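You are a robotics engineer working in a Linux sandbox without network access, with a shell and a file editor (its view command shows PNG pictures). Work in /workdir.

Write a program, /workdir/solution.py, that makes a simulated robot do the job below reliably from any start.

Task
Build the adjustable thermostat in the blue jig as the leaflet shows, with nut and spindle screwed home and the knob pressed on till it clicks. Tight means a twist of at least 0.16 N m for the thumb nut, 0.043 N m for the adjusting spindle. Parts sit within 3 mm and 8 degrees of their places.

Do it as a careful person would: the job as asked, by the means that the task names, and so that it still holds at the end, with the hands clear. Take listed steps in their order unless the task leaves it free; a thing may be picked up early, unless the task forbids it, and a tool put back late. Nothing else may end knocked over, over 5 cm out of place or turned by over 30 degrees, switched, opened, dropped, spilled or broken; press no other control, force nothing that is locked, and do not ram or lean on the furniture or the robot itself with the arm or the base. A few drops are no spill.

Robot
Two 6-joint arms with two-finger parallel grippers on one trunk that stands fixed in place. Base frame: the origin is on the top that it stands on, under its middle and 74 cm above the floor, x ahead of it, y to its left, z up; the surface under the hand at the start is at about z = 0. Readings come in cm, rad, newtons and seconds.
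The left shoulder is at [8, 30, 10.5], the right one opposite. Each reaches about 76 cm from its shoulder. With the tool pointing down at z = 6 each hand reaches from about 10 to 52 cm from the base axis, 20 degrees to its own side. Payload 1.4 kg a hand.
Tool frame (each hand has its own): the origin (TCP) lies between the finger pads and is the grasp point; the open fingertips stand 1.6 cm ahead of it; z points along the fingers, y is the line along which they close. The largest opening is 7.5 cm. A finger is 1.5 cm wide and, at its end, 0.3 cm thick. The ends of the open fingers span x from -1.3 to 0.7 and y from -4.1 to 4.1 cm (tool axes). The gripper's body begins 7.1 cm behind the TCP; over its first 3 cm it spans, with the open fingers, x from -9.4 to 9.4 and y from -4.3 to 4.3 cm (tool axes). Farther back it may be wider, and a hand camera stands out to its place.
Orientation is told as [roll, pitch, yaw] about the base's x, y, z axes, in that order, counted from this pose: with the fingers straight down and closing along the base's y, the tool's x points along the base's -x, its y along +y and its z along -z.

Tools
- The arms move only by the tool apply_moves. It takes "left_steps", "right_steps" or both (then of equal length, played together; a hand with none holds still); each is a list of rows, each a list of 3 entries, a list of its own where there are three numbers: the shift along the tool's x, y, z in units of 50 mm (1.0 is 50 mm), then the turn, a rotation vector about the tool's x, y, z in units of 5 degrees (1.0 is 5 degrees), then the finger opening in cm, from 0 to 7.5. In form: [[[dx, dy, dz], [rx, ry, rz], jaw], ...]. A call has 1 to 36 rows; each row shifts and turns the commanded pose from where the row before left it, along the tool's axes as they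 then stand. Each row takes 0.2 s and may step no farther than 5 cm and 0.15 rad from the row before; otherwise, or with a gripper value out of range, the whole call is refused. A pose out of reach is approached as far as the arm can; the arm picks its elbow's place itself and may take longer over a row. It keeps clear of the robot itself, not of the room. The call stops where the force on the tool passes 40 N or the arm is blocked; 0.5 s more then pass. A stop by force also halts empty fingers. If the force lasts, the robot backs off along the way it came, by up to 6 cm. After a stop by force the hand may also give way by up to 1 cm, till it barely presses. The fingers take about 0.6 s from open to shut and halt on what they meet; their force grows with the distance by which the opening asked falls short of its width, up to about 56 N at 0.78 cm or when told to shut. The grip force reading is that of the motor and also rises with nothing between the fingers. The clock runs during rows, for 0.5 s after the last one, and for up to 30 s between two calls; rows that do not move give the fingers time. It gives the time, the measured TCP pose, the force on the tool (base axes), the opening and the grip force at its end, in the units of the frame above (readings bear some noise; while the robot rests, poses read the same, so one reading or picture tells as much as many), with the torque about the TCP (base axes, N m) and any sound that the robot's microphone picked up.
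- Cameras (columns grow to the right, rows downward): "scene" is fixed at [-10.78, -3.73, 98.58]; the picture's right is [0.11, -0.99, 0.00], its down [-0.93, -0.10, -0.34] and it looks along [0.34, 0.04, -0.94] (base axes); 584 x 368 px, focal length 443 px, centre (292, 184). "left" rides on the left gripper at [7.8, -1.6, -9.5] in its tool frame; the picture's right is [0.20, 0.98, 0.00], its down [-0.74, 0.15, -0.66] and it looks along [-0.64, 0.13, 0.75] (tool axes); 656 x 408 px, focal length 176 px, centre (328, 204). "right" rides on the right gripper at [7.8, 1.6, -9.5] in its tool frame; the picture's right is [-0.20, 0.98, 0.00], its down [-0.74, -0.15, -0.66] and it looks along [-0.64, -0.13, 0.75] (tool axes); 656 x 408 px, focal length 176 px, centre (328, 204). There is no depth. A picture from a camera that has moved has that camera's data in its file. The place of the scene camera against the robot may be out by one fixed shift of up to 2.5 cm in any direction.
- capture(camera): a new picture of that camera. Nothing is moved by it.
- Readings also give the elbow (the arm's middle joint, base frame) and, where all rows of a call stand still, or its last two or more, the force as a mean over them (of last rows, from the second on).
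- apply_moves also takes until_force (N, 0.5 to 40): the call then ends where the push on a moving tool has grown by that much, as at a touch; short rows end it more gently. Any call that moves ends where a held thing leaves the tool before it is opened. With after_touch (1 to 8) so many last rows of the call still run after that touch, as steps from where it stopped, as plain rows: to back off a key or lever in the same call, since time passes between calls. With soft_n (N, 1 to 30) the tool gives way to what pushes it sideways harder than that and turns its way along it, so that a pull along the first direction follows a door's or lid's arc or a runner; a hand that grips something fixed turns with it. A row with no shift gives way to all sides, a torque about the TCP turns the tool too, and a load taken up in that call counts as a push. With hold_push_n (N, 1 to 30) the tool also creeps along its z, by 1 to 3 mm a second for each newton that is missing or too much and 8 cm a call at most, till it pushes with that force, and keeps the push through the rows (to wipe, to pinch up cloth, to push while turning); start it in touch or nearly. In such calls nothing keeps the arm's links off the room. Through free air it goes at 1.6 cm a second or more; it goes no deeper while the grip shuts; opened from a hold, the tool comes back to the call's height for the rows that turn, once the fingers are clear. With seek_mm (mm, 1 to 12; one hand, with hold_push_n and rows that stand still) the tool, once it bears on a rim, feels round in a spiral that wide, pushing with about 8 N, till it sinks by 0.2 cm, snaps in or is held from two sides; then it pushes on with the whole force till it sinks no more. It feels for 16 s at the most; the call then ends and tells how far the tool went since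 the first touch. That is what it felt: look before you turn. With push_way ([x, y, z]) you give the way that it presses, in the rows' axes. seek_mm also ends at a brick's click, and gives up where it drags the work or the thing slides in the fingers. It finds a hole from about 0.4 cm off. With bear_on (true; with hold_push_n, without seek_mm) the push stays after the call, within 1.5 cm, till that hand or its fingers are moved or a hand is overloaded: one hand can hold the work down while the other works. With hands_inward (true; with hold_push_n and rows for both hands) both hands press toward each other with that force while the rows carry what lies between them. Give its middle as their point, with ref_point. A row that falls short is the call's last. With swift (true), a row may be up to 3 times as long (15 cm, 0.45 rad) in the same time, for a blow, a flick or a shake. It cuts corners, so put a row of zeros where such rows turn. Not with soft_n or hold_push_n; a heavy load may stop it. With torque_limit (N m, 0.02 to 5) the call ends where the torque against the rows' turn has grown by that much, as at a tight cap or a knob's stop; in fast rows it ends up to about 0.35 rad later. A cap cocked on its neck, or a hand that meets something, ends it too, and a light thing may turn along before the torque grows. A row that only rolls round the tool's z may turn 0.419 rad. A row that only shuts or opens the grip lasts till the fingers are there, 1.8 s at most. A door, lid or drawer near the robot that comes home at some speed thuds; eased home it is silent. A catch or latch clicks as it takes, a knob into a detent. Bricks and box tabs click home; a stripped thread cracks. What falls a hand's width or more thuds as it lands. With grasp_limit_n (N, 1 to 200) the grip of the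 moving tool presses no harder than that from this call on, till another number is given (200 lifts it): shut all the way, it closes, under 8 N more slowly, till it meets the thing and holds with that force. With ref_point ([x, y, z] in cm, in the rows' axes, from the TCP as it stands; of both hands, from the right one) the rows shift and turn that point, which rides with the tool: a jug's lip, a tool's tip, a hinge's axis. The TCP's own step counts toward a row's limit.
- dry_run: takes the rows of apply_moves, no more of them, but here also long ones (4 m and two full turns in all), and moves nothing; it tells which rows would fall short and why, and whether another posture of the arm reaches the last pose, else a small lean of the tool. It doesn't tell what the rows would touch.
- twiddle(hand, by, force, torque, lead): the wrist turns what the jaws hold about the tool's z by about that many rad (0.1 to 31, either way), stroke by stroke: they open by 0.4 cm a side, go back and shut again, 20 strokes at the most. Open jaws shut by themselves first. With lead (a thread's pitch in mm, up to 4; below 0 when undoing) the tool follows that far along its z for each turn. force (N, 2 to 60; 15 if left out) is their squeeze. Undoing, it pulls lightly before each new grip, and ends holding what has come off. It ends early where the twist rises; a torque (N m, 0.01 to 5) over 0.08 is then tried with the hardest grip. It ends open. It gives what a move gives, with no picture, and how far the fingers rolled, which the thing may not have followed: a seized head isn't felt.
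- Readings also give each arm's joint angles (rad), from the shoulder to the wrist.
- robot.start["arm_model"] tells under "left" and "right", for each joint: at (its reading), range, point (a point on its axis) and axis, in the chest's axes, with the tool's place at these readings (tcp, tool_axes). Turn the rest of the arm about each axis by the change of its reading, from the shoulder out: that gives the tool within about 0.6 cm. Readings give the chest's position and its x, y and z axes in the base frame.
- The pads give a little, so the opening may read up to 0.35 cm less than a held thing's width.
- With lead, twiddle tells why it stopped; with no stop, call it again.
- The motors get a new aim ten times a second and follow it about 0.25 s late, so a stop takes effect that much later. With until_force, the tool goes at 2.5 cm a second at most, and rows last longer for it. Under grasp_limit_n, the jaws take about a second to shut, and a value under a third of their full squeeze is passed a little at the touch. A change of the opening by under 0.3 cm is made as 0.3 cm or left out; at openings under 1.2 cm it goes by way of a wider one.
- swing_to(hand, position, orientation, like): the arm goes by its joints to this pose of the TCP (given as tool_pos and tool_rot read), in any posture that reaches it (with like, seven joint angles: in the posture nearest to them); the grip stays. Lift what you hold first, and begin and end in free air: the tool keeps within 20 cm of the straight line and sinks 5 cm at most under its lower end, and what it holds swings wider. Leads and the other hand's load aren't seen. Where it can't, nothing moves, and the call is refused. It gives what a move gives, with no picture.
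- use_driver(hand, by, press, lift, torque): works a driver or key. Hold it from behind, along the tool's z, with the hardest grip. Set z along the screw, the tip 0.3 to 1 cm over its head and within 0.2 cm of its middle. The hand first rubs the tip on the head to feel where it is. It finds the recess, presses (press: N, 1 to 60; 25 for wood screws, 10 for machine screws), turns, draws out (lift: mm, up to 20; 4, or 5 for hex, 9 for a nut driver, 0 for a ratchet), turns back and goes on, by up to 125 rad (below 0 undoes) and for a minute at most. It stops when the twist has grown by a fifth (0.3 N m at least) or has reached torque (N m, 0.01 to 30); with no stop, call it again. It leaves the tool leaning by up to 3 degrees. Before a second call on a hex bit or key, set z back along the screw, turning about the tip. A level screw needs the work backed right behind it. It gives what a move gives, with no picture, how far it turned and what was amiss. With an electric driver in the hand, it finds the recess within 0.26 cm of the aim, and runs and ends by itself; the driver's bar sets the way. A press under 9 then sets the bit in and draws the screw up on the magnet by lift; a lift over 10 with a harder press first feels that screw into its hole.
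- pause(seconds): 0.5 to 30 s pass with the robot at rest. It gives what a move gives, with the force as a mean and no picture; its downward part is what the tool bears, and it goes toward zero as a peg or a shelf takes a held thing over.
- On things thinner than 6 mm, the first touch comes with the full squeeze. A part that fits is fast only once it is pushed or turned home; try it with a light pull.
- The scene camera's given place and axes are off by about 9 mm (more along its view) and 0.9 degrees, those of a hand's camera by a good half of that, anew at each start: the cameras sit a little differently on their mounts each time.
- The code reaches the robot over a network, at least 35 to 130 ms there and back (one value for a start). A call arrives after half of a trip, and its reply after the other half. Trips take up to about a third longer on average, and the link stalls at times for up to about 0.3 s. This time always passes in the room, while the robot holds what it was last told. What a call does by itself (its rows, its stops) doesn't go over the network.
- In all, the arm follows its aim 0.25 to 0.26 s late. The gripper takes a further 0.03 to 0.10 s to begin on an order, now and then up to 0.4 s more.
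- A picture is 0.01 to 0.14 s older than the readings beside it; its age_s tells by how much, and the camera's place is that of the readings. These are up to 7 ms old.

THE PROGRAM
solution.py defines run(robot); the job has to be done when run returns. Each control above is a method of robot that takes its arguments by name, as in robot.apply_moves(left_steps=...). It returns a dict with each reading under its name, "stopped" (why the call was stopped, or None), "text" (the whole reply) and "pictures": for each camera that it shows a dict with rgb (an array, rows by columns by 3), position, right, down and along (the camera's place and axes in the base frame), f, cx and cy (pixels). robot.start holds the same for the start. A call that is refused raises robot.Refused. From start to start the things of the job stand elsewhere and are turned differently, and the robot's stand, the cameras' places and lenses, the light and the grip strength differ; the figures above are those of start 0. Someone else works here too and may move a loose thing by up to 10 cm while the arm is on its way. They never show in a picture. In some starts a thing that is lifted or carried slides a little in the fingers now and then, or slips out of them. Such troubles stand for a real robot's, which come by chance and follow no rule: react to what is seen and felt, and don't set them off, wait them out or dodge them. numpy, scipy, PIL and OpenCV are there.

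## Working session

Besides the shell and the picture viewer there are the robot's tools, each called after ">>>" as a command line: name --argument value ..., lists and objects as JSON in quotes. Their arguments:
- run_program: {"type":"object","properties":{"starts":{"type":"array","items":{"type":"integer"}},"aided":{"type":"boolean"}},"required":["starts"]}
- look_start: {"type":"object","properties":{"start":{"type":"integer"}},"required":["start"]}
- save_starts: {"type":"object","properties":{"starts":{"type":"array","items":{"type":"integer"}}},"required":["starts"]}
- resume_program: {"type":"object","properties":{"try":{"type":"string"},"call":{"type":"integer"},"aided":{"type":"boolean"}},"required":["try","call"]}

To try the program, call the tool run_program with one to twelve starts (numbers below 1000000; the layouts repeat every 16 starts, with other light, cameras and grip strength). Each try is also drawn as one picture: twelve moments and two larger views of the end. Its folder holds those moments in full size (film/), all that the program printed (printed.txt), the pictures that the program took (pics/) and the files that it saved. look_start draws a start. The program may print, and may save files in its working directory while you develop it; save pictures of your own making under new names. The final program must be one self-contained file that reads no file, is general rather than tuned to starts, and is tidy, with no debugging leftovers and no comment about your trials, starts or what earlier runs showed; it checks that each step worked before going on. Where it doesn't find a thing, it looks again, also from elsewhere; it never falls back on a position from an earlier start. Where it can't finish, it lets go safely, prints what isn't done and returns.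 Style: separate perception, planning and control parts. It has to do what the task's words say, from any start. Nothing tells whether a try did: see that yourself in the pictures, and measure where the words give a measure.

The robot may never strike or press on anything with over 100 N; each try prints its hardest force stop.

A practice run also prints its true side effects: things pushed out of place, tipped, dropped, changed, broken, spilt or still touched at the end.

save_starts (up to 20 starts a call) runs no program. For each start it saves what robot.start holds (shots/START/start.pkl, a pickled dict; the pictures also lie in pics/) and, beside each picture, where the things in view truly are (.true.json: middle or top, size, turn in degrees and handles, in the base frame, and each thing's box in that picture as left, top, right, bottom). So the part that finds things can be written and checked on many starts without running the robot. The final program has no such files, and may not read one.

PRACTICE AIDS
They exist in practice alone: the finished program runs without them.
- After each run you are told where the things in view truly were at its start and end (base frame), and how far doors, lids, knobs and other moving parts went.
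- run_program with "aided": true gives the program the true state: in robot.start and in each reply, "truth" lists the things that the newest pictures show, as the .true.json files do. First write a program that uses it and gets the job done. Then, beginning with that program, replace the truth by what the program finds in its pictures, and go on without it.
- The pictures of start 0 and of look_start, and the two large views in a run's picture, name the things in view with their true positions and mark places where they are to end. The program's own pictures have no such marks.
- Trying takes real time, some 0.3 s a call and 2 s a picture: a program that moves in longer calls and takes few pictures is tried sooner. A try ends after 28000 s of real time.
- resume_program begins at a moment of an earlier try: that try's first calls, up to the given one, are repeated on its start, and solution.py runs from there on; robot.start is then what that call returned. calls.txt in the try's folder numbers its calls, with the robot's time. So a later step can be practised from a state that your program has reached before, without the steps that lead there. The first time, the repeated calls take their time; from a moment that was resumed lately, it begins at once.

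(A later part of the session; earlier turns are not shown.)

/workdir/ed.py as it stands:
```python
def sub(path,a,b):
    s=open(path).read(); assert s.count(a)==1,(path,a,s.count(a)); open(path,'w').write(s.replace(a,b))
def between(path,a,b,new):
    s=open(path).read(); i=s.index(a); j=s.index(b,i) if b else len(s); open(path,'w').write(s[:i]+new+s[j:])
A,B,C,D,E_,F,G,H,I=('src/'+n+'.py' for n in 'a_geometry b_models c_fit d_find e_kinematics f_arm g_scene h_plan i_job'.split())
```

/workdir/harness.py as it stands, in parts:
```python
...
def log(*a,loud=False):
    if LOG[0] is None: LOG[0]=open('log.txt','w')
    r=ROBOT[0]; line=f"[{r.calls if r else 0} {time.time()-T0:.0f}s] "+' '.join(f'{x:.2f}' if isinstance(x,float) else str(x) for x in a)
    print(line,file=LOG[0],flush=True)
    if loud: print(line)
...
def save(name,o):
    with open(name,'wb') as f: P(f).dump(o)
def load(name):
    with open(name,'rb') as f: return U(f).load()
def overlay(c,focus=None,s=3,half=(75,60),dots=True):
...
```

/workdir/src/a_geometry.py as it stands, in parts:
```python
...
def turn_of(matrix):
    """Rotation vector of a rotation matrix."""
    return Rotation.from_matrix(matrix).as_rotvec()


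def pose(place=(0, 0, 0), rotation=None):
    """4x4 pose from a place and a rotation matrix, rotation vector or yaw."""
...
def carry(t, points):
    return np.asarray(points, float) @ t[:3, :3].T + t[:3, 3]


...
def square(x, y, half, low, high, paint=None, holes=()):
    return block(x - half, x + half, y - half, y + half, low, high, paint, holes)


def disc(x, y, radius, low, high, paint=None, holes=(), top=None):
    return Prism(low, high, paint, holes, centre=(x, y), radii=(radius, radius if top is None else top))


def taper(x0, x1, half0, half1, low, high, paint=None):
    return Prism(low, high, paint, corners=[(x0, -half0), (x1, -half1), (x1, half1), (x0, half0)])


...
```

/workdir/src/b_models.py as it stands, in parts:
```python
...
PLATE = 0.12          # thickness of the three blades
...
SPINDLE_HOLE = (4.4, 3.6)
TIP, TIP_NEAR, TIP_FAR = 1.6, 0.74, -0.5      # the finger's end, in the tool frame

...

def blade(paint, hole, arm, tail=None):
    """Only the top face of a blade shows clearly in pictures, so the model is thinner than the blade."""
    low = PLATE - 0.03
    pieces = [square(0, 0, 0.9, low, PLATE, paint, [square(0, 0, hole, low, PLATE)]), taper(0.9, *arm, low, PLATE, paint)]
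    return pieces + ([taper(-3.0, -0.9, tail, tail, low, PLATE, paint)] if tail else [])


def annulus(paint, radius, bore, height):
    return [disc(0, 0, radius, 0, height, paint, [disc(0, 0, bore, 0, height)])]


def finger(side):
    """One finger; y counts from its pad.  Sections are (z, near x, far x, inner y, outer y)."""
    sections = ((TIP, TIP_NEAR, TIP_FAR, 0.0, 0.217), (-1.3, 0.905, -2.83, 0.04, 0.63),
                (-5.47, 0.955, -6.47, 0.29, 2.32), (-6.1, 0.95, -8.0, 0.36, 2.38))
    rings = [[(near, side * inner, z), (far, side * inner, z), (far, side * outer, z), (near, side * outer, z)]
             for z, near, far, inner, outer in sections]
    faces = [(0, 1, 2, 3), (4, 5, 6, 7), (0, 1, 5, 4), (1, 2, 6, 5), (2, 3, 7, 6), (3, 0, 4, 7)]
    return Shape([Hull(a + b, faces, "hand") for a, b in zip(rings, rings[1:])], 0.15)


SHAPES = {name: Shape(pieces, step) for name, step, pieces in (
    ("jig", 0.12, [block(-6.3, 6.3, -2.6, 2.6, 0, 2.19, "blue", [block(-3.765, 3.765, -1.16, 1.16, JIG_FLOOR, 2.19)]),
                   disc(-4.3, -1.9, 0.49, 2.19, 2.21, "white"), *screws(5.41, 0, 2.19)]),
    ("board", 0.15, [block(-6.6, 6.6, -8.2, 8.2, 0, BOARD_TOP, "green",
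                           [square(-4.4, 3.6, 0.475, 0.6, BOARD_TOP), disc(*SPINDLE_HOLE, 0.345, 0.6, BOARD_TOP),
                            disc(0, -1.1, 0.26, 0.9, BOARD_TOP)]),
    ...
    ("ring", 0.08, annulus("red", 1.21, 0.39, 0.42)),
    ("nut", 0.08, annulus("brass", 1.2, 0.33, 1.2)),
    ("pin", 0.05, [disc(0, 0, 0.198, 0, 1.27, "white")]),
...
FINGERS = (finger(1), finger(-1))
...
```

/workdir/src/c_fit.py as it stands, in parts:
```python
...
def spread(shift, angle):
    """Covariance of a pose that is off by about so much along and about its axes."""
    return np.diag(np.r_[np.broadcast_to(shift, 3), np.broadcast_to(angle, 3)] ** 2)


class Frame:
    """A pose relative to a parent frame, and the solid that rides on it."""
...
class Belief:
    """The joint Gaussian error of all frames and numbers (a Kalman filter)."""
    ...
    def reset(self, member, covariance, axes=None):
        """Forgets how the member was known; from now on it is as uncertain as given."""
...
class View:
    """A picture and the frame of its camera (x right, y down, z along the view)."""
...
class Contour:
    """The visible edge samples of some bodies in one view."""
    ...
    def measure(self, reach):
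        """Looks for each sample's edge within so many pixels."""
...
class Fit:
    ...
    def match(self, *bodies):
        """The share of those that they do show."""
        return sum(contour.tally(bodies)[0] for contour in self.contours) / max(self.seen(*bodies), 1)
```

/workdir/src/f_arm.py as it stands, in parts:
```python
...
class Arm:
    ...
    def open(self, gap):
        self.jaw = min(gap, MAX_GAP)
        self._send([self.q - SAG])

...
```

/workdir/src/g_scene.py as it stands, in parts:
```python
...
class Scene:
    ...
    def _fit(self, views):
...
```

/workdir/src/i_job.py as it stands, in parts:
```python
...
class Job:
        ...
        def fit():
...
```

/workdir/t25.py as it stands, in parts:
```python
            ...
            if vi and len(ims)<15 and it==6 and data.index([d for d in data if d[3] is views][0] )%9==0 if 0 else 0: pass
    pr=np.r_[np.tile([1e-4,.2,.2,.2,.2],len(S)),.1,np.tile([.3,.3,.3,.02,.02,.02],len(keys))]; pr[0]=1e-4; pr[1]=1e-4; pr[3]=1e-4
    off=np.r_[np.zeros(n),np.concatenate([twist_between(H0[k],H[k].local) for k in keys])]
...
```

View /workdir/v/m.png

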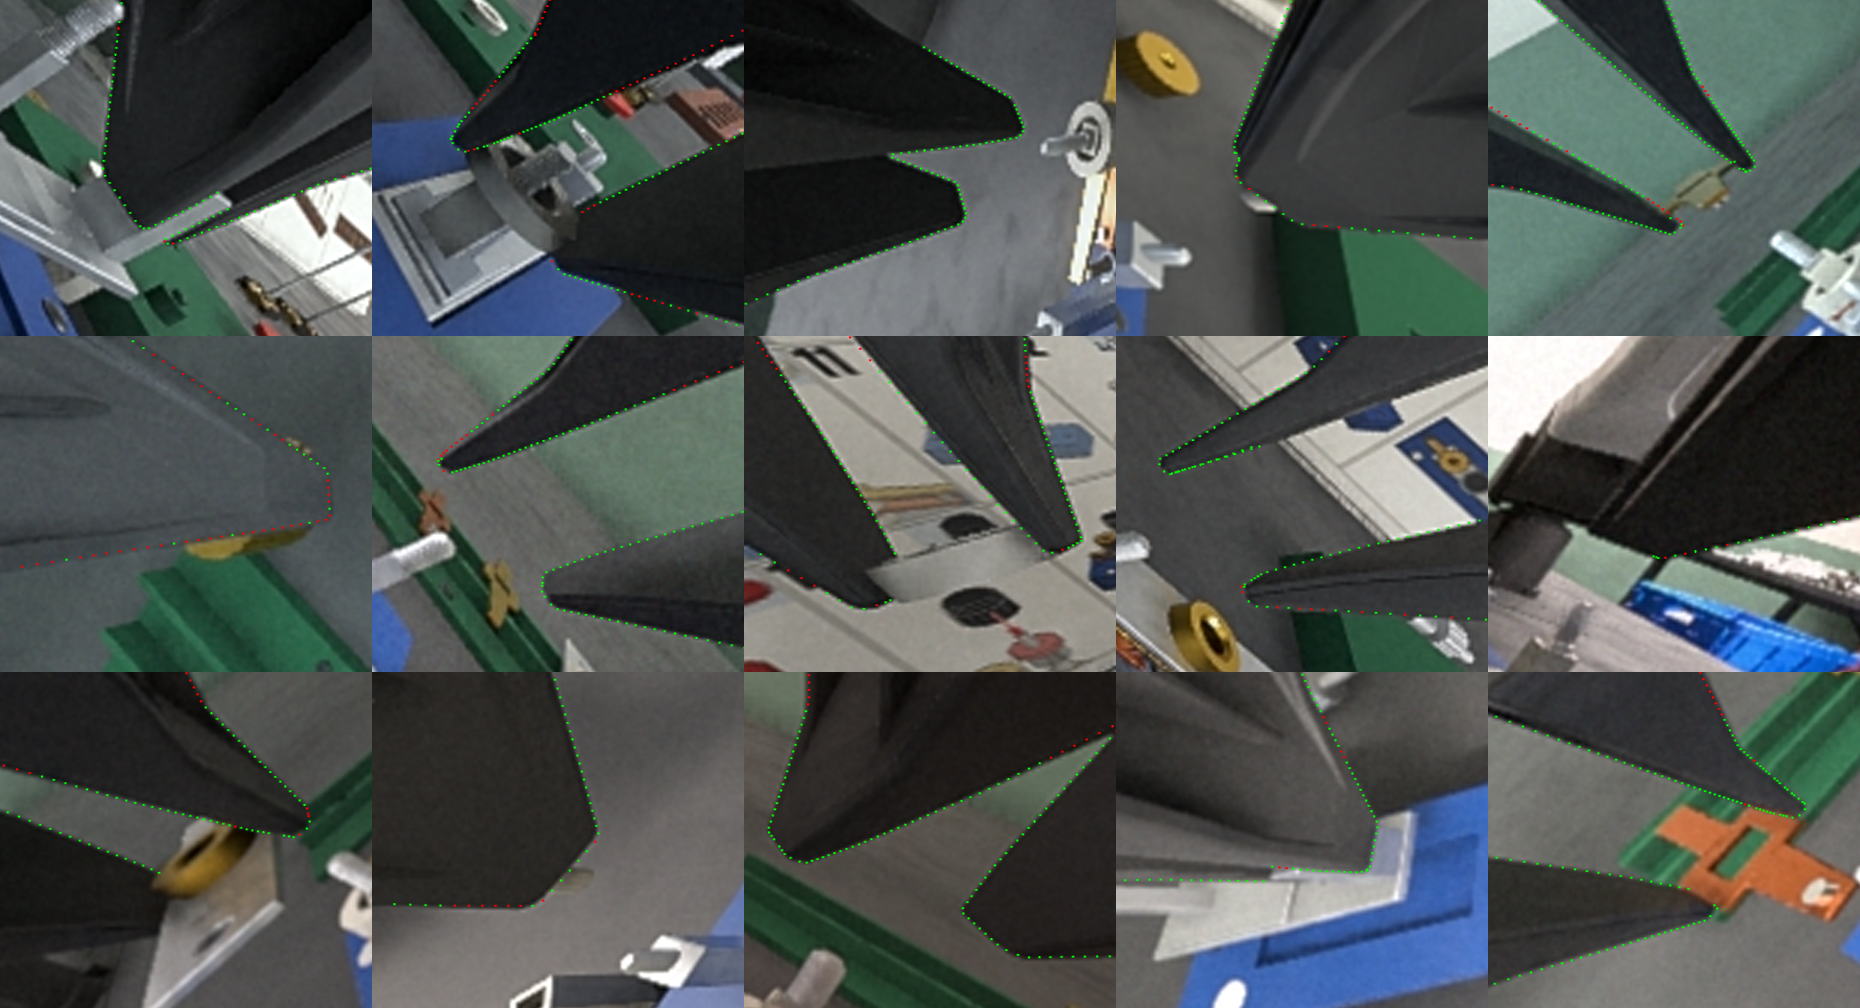

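```bash
cd /workdir && sed -e 's/^S=np.array.*/S=np.array(((TIP, TIP_NEAR, -0.31, 0.0, 0.28),(-1.5, 0.8, -3.1, 0.08, 0.8),(-5.47, 0.81, -6.0, 0.35, 2.55), (-6.1, 0.8, -7.6, 0.4, 2.6)))/' -e 's/pr\[3\]=1e-4/pr[3]=1e-4; pr[5]=.3; pr[15:20]=.003/' t25.py > t26.py && cat >> t26.py <<'E'
save('fingH.pkl',({k:H[k].local for k in keys},S))
E
./py t26.py; ls runs/026_start3/pics | head -14; cat runs/026_start3/pics/$(ls runs/026_start3/pics | grep json | sed -n 4p) | head -c 700
```

```text
0 [0.74 0.36] -0.005
1 [0.85 0.56] -0.005
2 [0.85 0.64] -0.004
3 [0.86 0.69] -0.004
4 [0.86 0.7 ] -0.003
5 [0.86 0.72] -0.003
6 [0.86 0.72] -0.003
[[ 1.6    0.74  -0.369 -0.001  0.279]
 [-1.094  0.788 -2.74   0.067  0.75 ]
 [-5.47   0.835 -5.916  0.356  2.569]
 [-6.105  0.794 -7.599  0.422  2.582]]
[-0.052 -0.007  0.076 -0.     0.013 -0.   ] [0.018 0.025 0.041 0.006 0.003 0.004]
tip shift [-0.031 -0.007  0.075] [0.021 0.017 0.041]
mounts [ 7.958  1.707 -9.281] [ 7.788  1.61  -9.318]
000_left.json
000_left.png
000_right.json
000_right.png
000_scene.json
000_scene.png
006_left.json
006_left.png
008_left.json
008_left.png
010_left.json
010_left.png
017_right.json
017_right.png
{"position": [32.37, 28.49, 22.29], "right": [-0.0416, 0.9799, -0.195], "down": [-0.5228, 0.145, 0.84], "along": [0.8514, 0.137, 0.5063], "f": 176.2, "cx": 328.0, "cy": 204.0, "age_s": 0.035}
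```

```bash
cd /workdir && cat > e5.py <<'E'
from ed import *
sub(B,'TIP, TIP_NEAR, TIP_FAR = 1.6, 0.74, -0.5 ','TIP, TIP_NEAR, TIP_FAR = 1.6, 0.74, -0.37 ')
sub(B,'''((TIP, TIP_NEAR, TIP_FAR, 0.0, 0.217), (-1.3, 0.905, -2.83, 0.04, 0.63),
                (-5.47, 0.955, -6.47, 0.29, 2.32), (-6.1, 0.95, -8.0, 0.36, 2.38))''','''((TIP, TIP_NEAR, TIP_FAR, 0.0, 0.28), (-1.1, 0.75, -2.78, 0.067, 0.75),
                (-5.47, 0.75, -6.0, 0.356, 2.57), (-6.1, 0.75, -7.7, 0.42, 2.58))''')
sub(B,'''("nut", 0.08, annulus("brass", 1.2, 0.33, 1.2)),''','''("nut", 0.08, [disc(0, 0, 0.6, 0, 0.3, "brass", [disc(0, 0, 0.3, 0, 0.3)]),
                   disc(0, 0, 1.19, 0.3, 1.19, "brass", [disc(0, 0, 0.3, 0.3, 1.19)])]),''')
between(B,'def blade(','def annulus','''def blade(paint, hole, arm, tail=None):
    pieces = [square(0, 0, 0.9, 0, PLATE, paint, [square(0, 0, hole, 0, PLATE)]), taper(0.9, *arm, 0, PLATE, paint)]
    return pieces + ([taper(-3.0, -0.9, tail, tail, 0, PLATE, paint)] if tail else [])


''')
E
cp src/b_models.py old/b_models_1330.py; cat > t27.py <<'E'
import sys,glob,re
from harness import *
Hs,S=load('fingH.pkl'); out=[]
for (st,side),H in Hs.items():
    run='runs/026_s'+st.rstrip('d').rstrip('/')
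    gaps=[float(m) for m in re.findall(rf'fingers {side} (\S+)',open(run+'/log.txt').read())]
    pics=sorted(glob.glob(f'{run}/pics/*_{side}.png'))[1:4]
    b=Belief(); hand=Frame(np.eye(4)); sg=1 if side=='right' else -1
    cam=b.reset(Frame(pose([7.8,1.6*sg,-9.5],Rotation.from_matrix(np.transpose([[-.2*sg,.98,0],[-.74,-.15*sg,-.66],[-.64,-.13*sg,.75]])).as_matrix()),hand),spread(.4,.007))
    body=[Frame(np.eye(4),hand,SHAPES[n]) for n in('palm','stalk')]; ms=[]
    for p,g in zip(pics,gaps):
        j=json.load(open(p[:-3]+'json')); j['rgb']=cv2.imread(p)[:,:,::-1]; fs=[Frame(pose((0,s*g/2,0)),hand,sh,'finger') for s,sh in zip((1,-1),FINGERS)]
        ms.append(Fit(b,[(View(j,cam),fs)],body).match(*fs))
    d=carry(cam.local@H,[.2,0,1.6])-[.2,0,1.6]; out.append(np.r_[d*10,turn_of((cam.local@H)[:3,:3])*1e3]); print(st,side,np.round(ms,2),out[-1])
print(np.mean(out,0),np.std(out,0))
E
./py e5.py; ./py t27.py
```

```text
tart11/ left [0.93 0.95 0.25] [ 0.15  0.01 -0.15  0.53 12.39  1.88]
tart11/ right [0.91 0.94 0.03] [ 0.44 -0.04  0.92 -0.76 19.45 -0.58]
tart12/ left [0.92 0.95 0.08] [ 0.67 -0.02 -0.08 -0.92 18.34  0.84]
tart12/ right [0.92 0.95 0.14] [ 0.41  0.02  0.63 -0.95 16.09  1.28]
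tart13/ left [0.92 0.94 0.07] [ 0.92 -0.3   0.27  0.2  30.44  7.3 ]
tart13/ right [0.93 0.95 0.35] [ 0.22 -0.05  0.44  1.01 14.84 -2.65]
tart14/ left [0.91 0.9  0.29] [ 0.37 -0.1  -0.19  0.61 13.39  3.28]
tart14/ right [0.91 0.94 0.14] [ 0.31 -0.03  0.53 -1.39 14.7  -0.6 ]
tart2/d left [0.91 0.95 0.15] [ 0.25  0.02  0.2   0.06 16.75  1.11]
tart2/d right [0.91 0.93 0.05] [ 0.32 -0.05  0.77 -1.48 18.12  0.97]
tart3/d left [0.92 0.94 0.39] [ 0.07  0.07  0.45  0.66 15.42 -0.05]
tart3/d right [0.92 0.93 0.23] [ 0.22 -0.08  0.54 -0.66 13.52 -2.38]
tart4/d left [0.92 0.94 0.28] [ 0.47 -0.12  0.25  2.51 16.8   1.41]
tart4/d right [0.89 0.93 0.04] [ 0.34 -0.11  0.82 -0.66 17.27 -4.84]
tart5/d left [0.91 0.93 0.24] [ 0.04  0.03  0.03  1.27 13.49  0.46]
tart5/d right [0.92 0.94 0.12] [ 0.08 -0.01  0.72 -0.16 17.48  1.18]
tart6/d left [0.9  0.96 0.3 ] [ 0.47 -0.12 -0.59  1.49 13.49  4.8 ]
tart6/d right [0.89 0.94 0.04] [ 0.39 -0.06  0.72  0.75 14.39 -1.97]
tart7/d left [0.92 0.94 0.04] [ 0.39 -0.03  0.3   0.01 17.03 -1.42]
tart7/d right [0.92 0.93 0.15] [ 0.13 -0.08  0.09 -0.54 13.06 -4.88]
tart8/d left [0.92 0.96 0.25] [ 0.47  0.05 -0.13  0.24 14.52  2.95]
tart8/d right [0.9  0.92 0.26] [ 0.01 -0.05  0.19  1.58 11.09 -3.66]
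[ 0.33 -0.05  0.31  0.15 16.    0.2 ] [0.21 0.08 0.38 1.01 3.79 2.91]
```

```bash
cd /workdir && cat >> t27.py <<'E'
c=Contour(View(j,cam),fs,body); c.measure(2); cv2.imwrite('v/m.png',overlay(c,np.array([0,0,-1.]),4,(110,80))); print(gaps,pics)
E
./py t27.py | tail -1; grep fingers runs/026_start8/log.txt | cut -c1-150
```

```text
[7.5, 3.07, 0.0] ['runs/026_start8/pics/017_right.png', 'runs/026_start8/pics/019_right.png', 'runs/026_start8/pics/021_right.png']
[5 4s] fingers left 7.50 0.96 [ 8.65 -1.29 -9.59] [0.6 0.3 0.2 2.8 3.6 2.2]
[7 5s] fingers left 3.04 0.78 [ 8.64 -1.34 -9.59] [0.4 0.3 0.2 2.5 2.4 1.4]
[9 6s] fingers left 0.00 0.91 [ 8.64 -1.3  -9.6 ] [0.2 0.2 0.2 2.4 1.4 1.1]
[14 9s] fingers right 7.50 0.95 [ 7.43  2.05 -9.07] [0.6 0.2 0.2 2.5 4.  2. ]
[16 10s] fingers right 3.07 0.76 [ 7.43  2.05 -9.07] [0.2 0.2 0.2 2.2 1.3 1. ]
[18 11s] fingers right 0.00 0.91 [ 7.43  2.03 -9.08] [0.1 0.2 0.2 2.  1.1 1. ]
```

View /workdir/v/m.png

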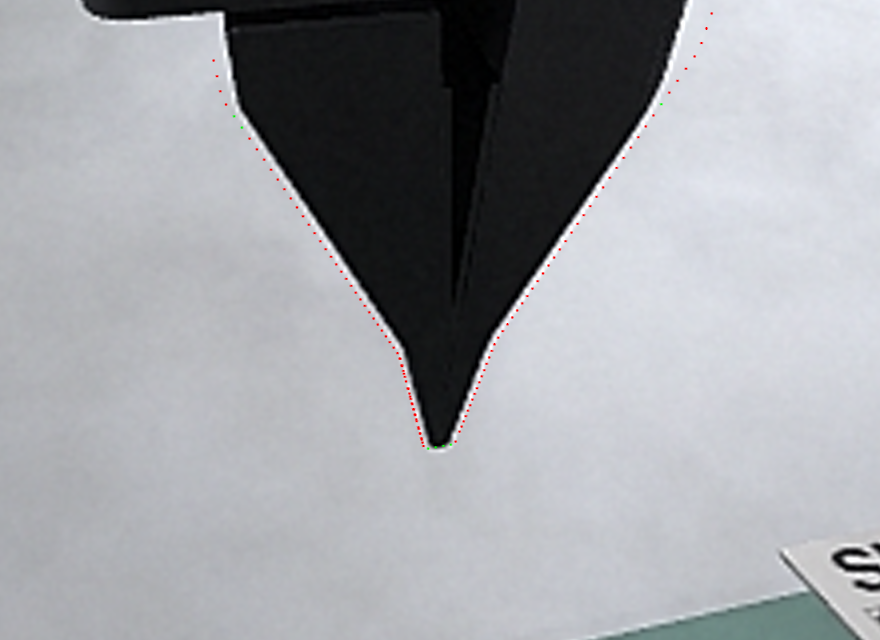

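```bash
cd /workdir && cat > t28.py <<'E'
import sys,glob
from harness import *
ims=[]
for f in sorted(glob.glob(f'runs/{sys.argv[1]}/dbg/*[dt].pkl'))[int(sys.argv[2]):int(sys.argv[3])]:
    s,views,part=load(f); fit=s._fit(views); c=fit.contours[-1] if sys.argv[4]=='w' else fit.contours[0]; br=[p for p in s.parts if p.name=='bracket'][0]
    im=overlay(c,carry(br.world,[.5,0,1.5]),3,(62,52),False); cv2.putText(im,f[-12:-4]+part.name,(4,16),0,.6,(0,255,255),1); ims.append(im)
ims+=[ims[0]*0]*(-len(ims)%5)
cv2.imwrite('v/m.png',np.vstack([np.hstack(ims[k:k+5]) for k in range(0,len(ims),5)]))
E
./py t28.py 026_start2 7 22 w; grep "transfer" runs/026_start2/log.txt | cut -c1-220
```

```text
[288 361s] transfer bracket [12.63  0.48  0.02] 11.3s 74 3 1.78 right contact [3.3  0.12 1.4 ] toolz [-0.  0. -1.] toolx [-0.01 -1.   -0.  ] [-1.  0. -0.]
[397 432s] transfer bimetal [21.18 27.68  1.49] 8.6s 54 0 1.67 left contact [ 2.02  0.   -0.24] toolz [ 0.03  0.01 -1.  ] toolx [0.   1.   0.01] [-0.  1.  0.]
[488 516s] transfer pin [37.74 17.43  0.  ] 2.1s 9 0 None
[510 521s] transfer pin [29.  9.  0.] 4.6s 22 0 1.40 right contact [-0.   -0.4   0.67] toolz [ 0.  0. -1.] toolx [-0.82  0.57  0.  ] [-0. -1. -0.]
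[516 522s] transfer pin [37.74 17.43  0.  ] 0.9s 6 0 1.98 left contact [ 0.2  -0.35  0.67] toolz [ 0.  0. -1.] toolx [-0.5   0.87 -0.  ] [-0.65  0.76  0.  ]
[537 526s] transfer pin [29.   9.5  0. ] 4.4s 21 0 1.39 right contact [-0.2   0.35  0.67] toolz [ 0.  0. -1.] toolx [ 0.91 -0.41  0.  ] [-0. -1. -0.]
[543 527s] transfer pin [37.74 17.43  0.  ] 0.9s 6 0 1.98 left contact [ 0.2  -0.35  0.67] toolz [ 0.  0. -1.] toolx [-0.5   0.87 -0.  ] [-0.78  0.63  0.  ]
[562 531s] transfer pin [29.5  8.   0. ] 4.3s 19 0 1.43 right contact [-0.39 -0.1   0.67] toolz [ 0.  0. -1.] toolx [-0.73  0.69  0.  ] [-0. -1. -0.]
[568 532s] transfer pin [37.74 17.43  0.  ] 1.0s 6 0 1.98 left contact [ 0.2  -0.35  0.67] toolz [ 0.  0. -1.] toolx [-0.5   0.87 -0.  ] [-0.73  0.69  0.  ]
[627 578s] transfer pin [29.55  7.96 -0.  ] 4.4s 20 0 1.45 right contact [ 0.2  -0.35  0.67] toolz [ 0.02 -0.   -1.  ] toolx [-0.72  0.7  -0.02] [-0. -1. -0.]
[724 672s] transfer tube [24.2  15.98 -0.  ] 2.9s 18 0 1.86 left contact [-0.   -0.25  1.05] toolz [-0.01 -0.   -1.  ] toolx [-1.    0.02  0.01] [0. 1. 0.]
[832 760s] transfer spacer [ 28.77 -14.11   1.62] 5.8s 37 0 1.57 right contact [0.08 0.08 0.09] toolz [ 0.    0.01 -1.  ] toolx [-0.71 -0.71 -0.01] [ 0.97 -0.26 -0.01]
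[979 871s] transfer copper [25.74 25.91  1.42] 6.3s 47 0 1.64 left contact [ 0.12 -0.   -0.22] toolz [ 0.04  0.01 -1.  ] toolx [-0.08  1.    0.01] [ 0.01  1.   -0.  ]
[1092 972s] transfer spacer [ 21.12 -14.02   2.41] 6.0s 43 0 1.72 right contact [0.18 0.32 0.15] toolz [ 0.09  0.14 -0.99] toolx [-0.49 -0.85 -0.17] [-0.01 -0.99 -0.17]
[1226 1068s] transfer brass [31.21 26.49  1.42] 6.5s 47 0 1.82 left contact [ 0.52  0.   -0.22] toolz [ 0.05  0.   -1.  ] toolx [0.05 1.   0.  ] [ 0.  1. -0.]
[1322 1147s] transfer spacer [21.13 -9.62  2.4 ] 3.5s 24 0 1.81 left contact [0.1  0.06 0.09] toolz [ 0.   -0.01 -1.  ] toolx [-0.87 -0.5   0.  ] [-0.26  0.97  0.  ]
[1454 1215s] transfer bridge [35.38 27.82  1.42] 8.1s 68 0 1.74 left contact [ 2.32  0.   -0.2 ] toolz [-0.01  0.   -1.  ] toolx [0.04 1.   0.  ] [0.01 1.   0.  ]
[1545 1284s] transfer washer [ 24.86 -10.88   1.63] 6.2s 27 0 1.51 left contact [ 0.08  0.08 -0.01] toolz [-0. -0. -1.] toolx [-0.71 -0.71  0.01] [-0.49  0.87  0.  ]
[1648 1395s] transfer nut [ 29.46 -24.85   0.03] 1.3s 10 0 1.86 right contact [0.26 0.07 0.52] toolz [ 0.17  0.04 -0.98] toolx [-0.95 -0.26 -0.17] [-0.26 -0.95 -0.17]
```

View /workdir/v/m.png

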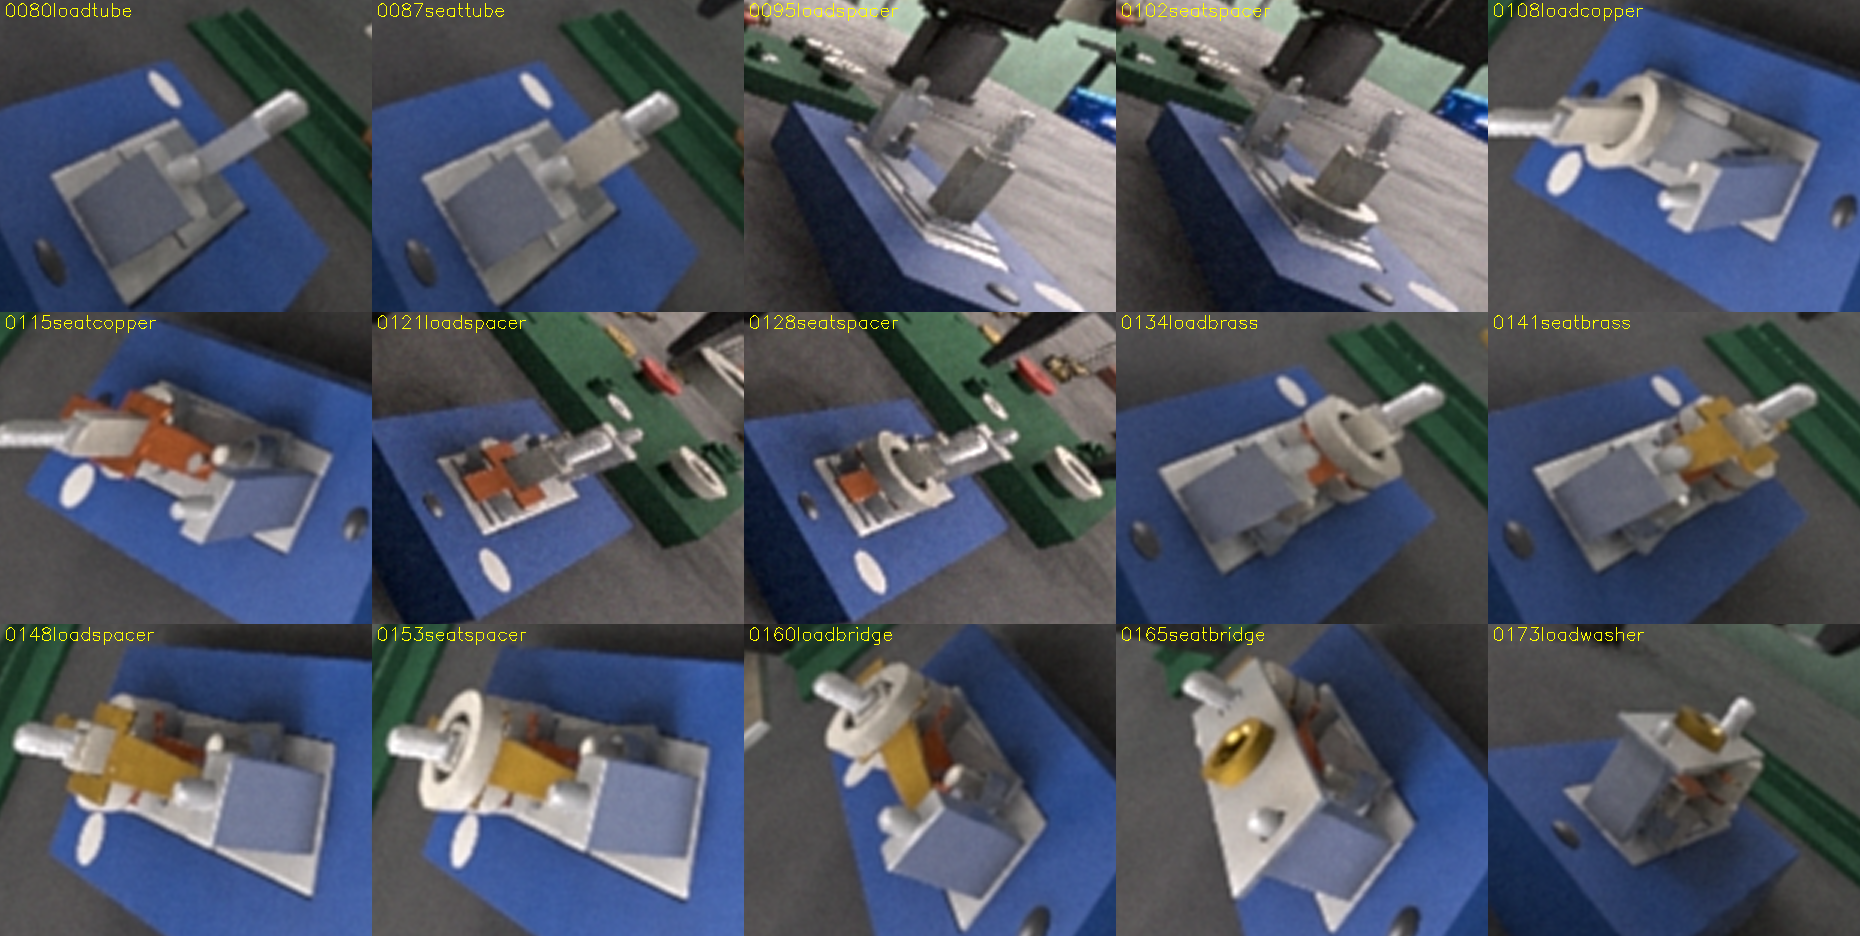

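```bash
cd /workdir && ls && wc -l src/*.py
```

```text
__pycache__
am.py
am_left.pkl
am_right.pkl
ba.pkl
ba.py
ba0.py
ba1.py
bav.py
cams0.pkl
dev.py
e1.py
e2.py
e3.py
e4.py
e5.py
ed.py
fb.pkl
fb.py
fing.pkl
fingH.pkl
harness.py
mont.py
old
pics
pm.py
py
runs
shots
sol_noscrew.py
solution.py
src
start0
t1.py
t10.py
t11.py
t12.py
t13.py
t14.py
t15.py
t16.py
t17.py
t18.py
t19.py
t2.py
t20.py
t21.py
t22.py
t23.py
t24.py
t25.py
t26.py
t27.py
t28.py
t3.py
t4.py
t5.py
t6.py
t7.py
t8.py
t9.pkl
t9.py
v
vw.py
   300 src/a_geometry.py
    90 src/b_models.py
   402 src/c_fit.py
   294 src/d_find.py
    74 src/e_kinematics.py
   278 src/f_arm.py
   141 src/g_scene.py
   264 src/h_plan.py
   464 src/i_job.py
  2307 total
```

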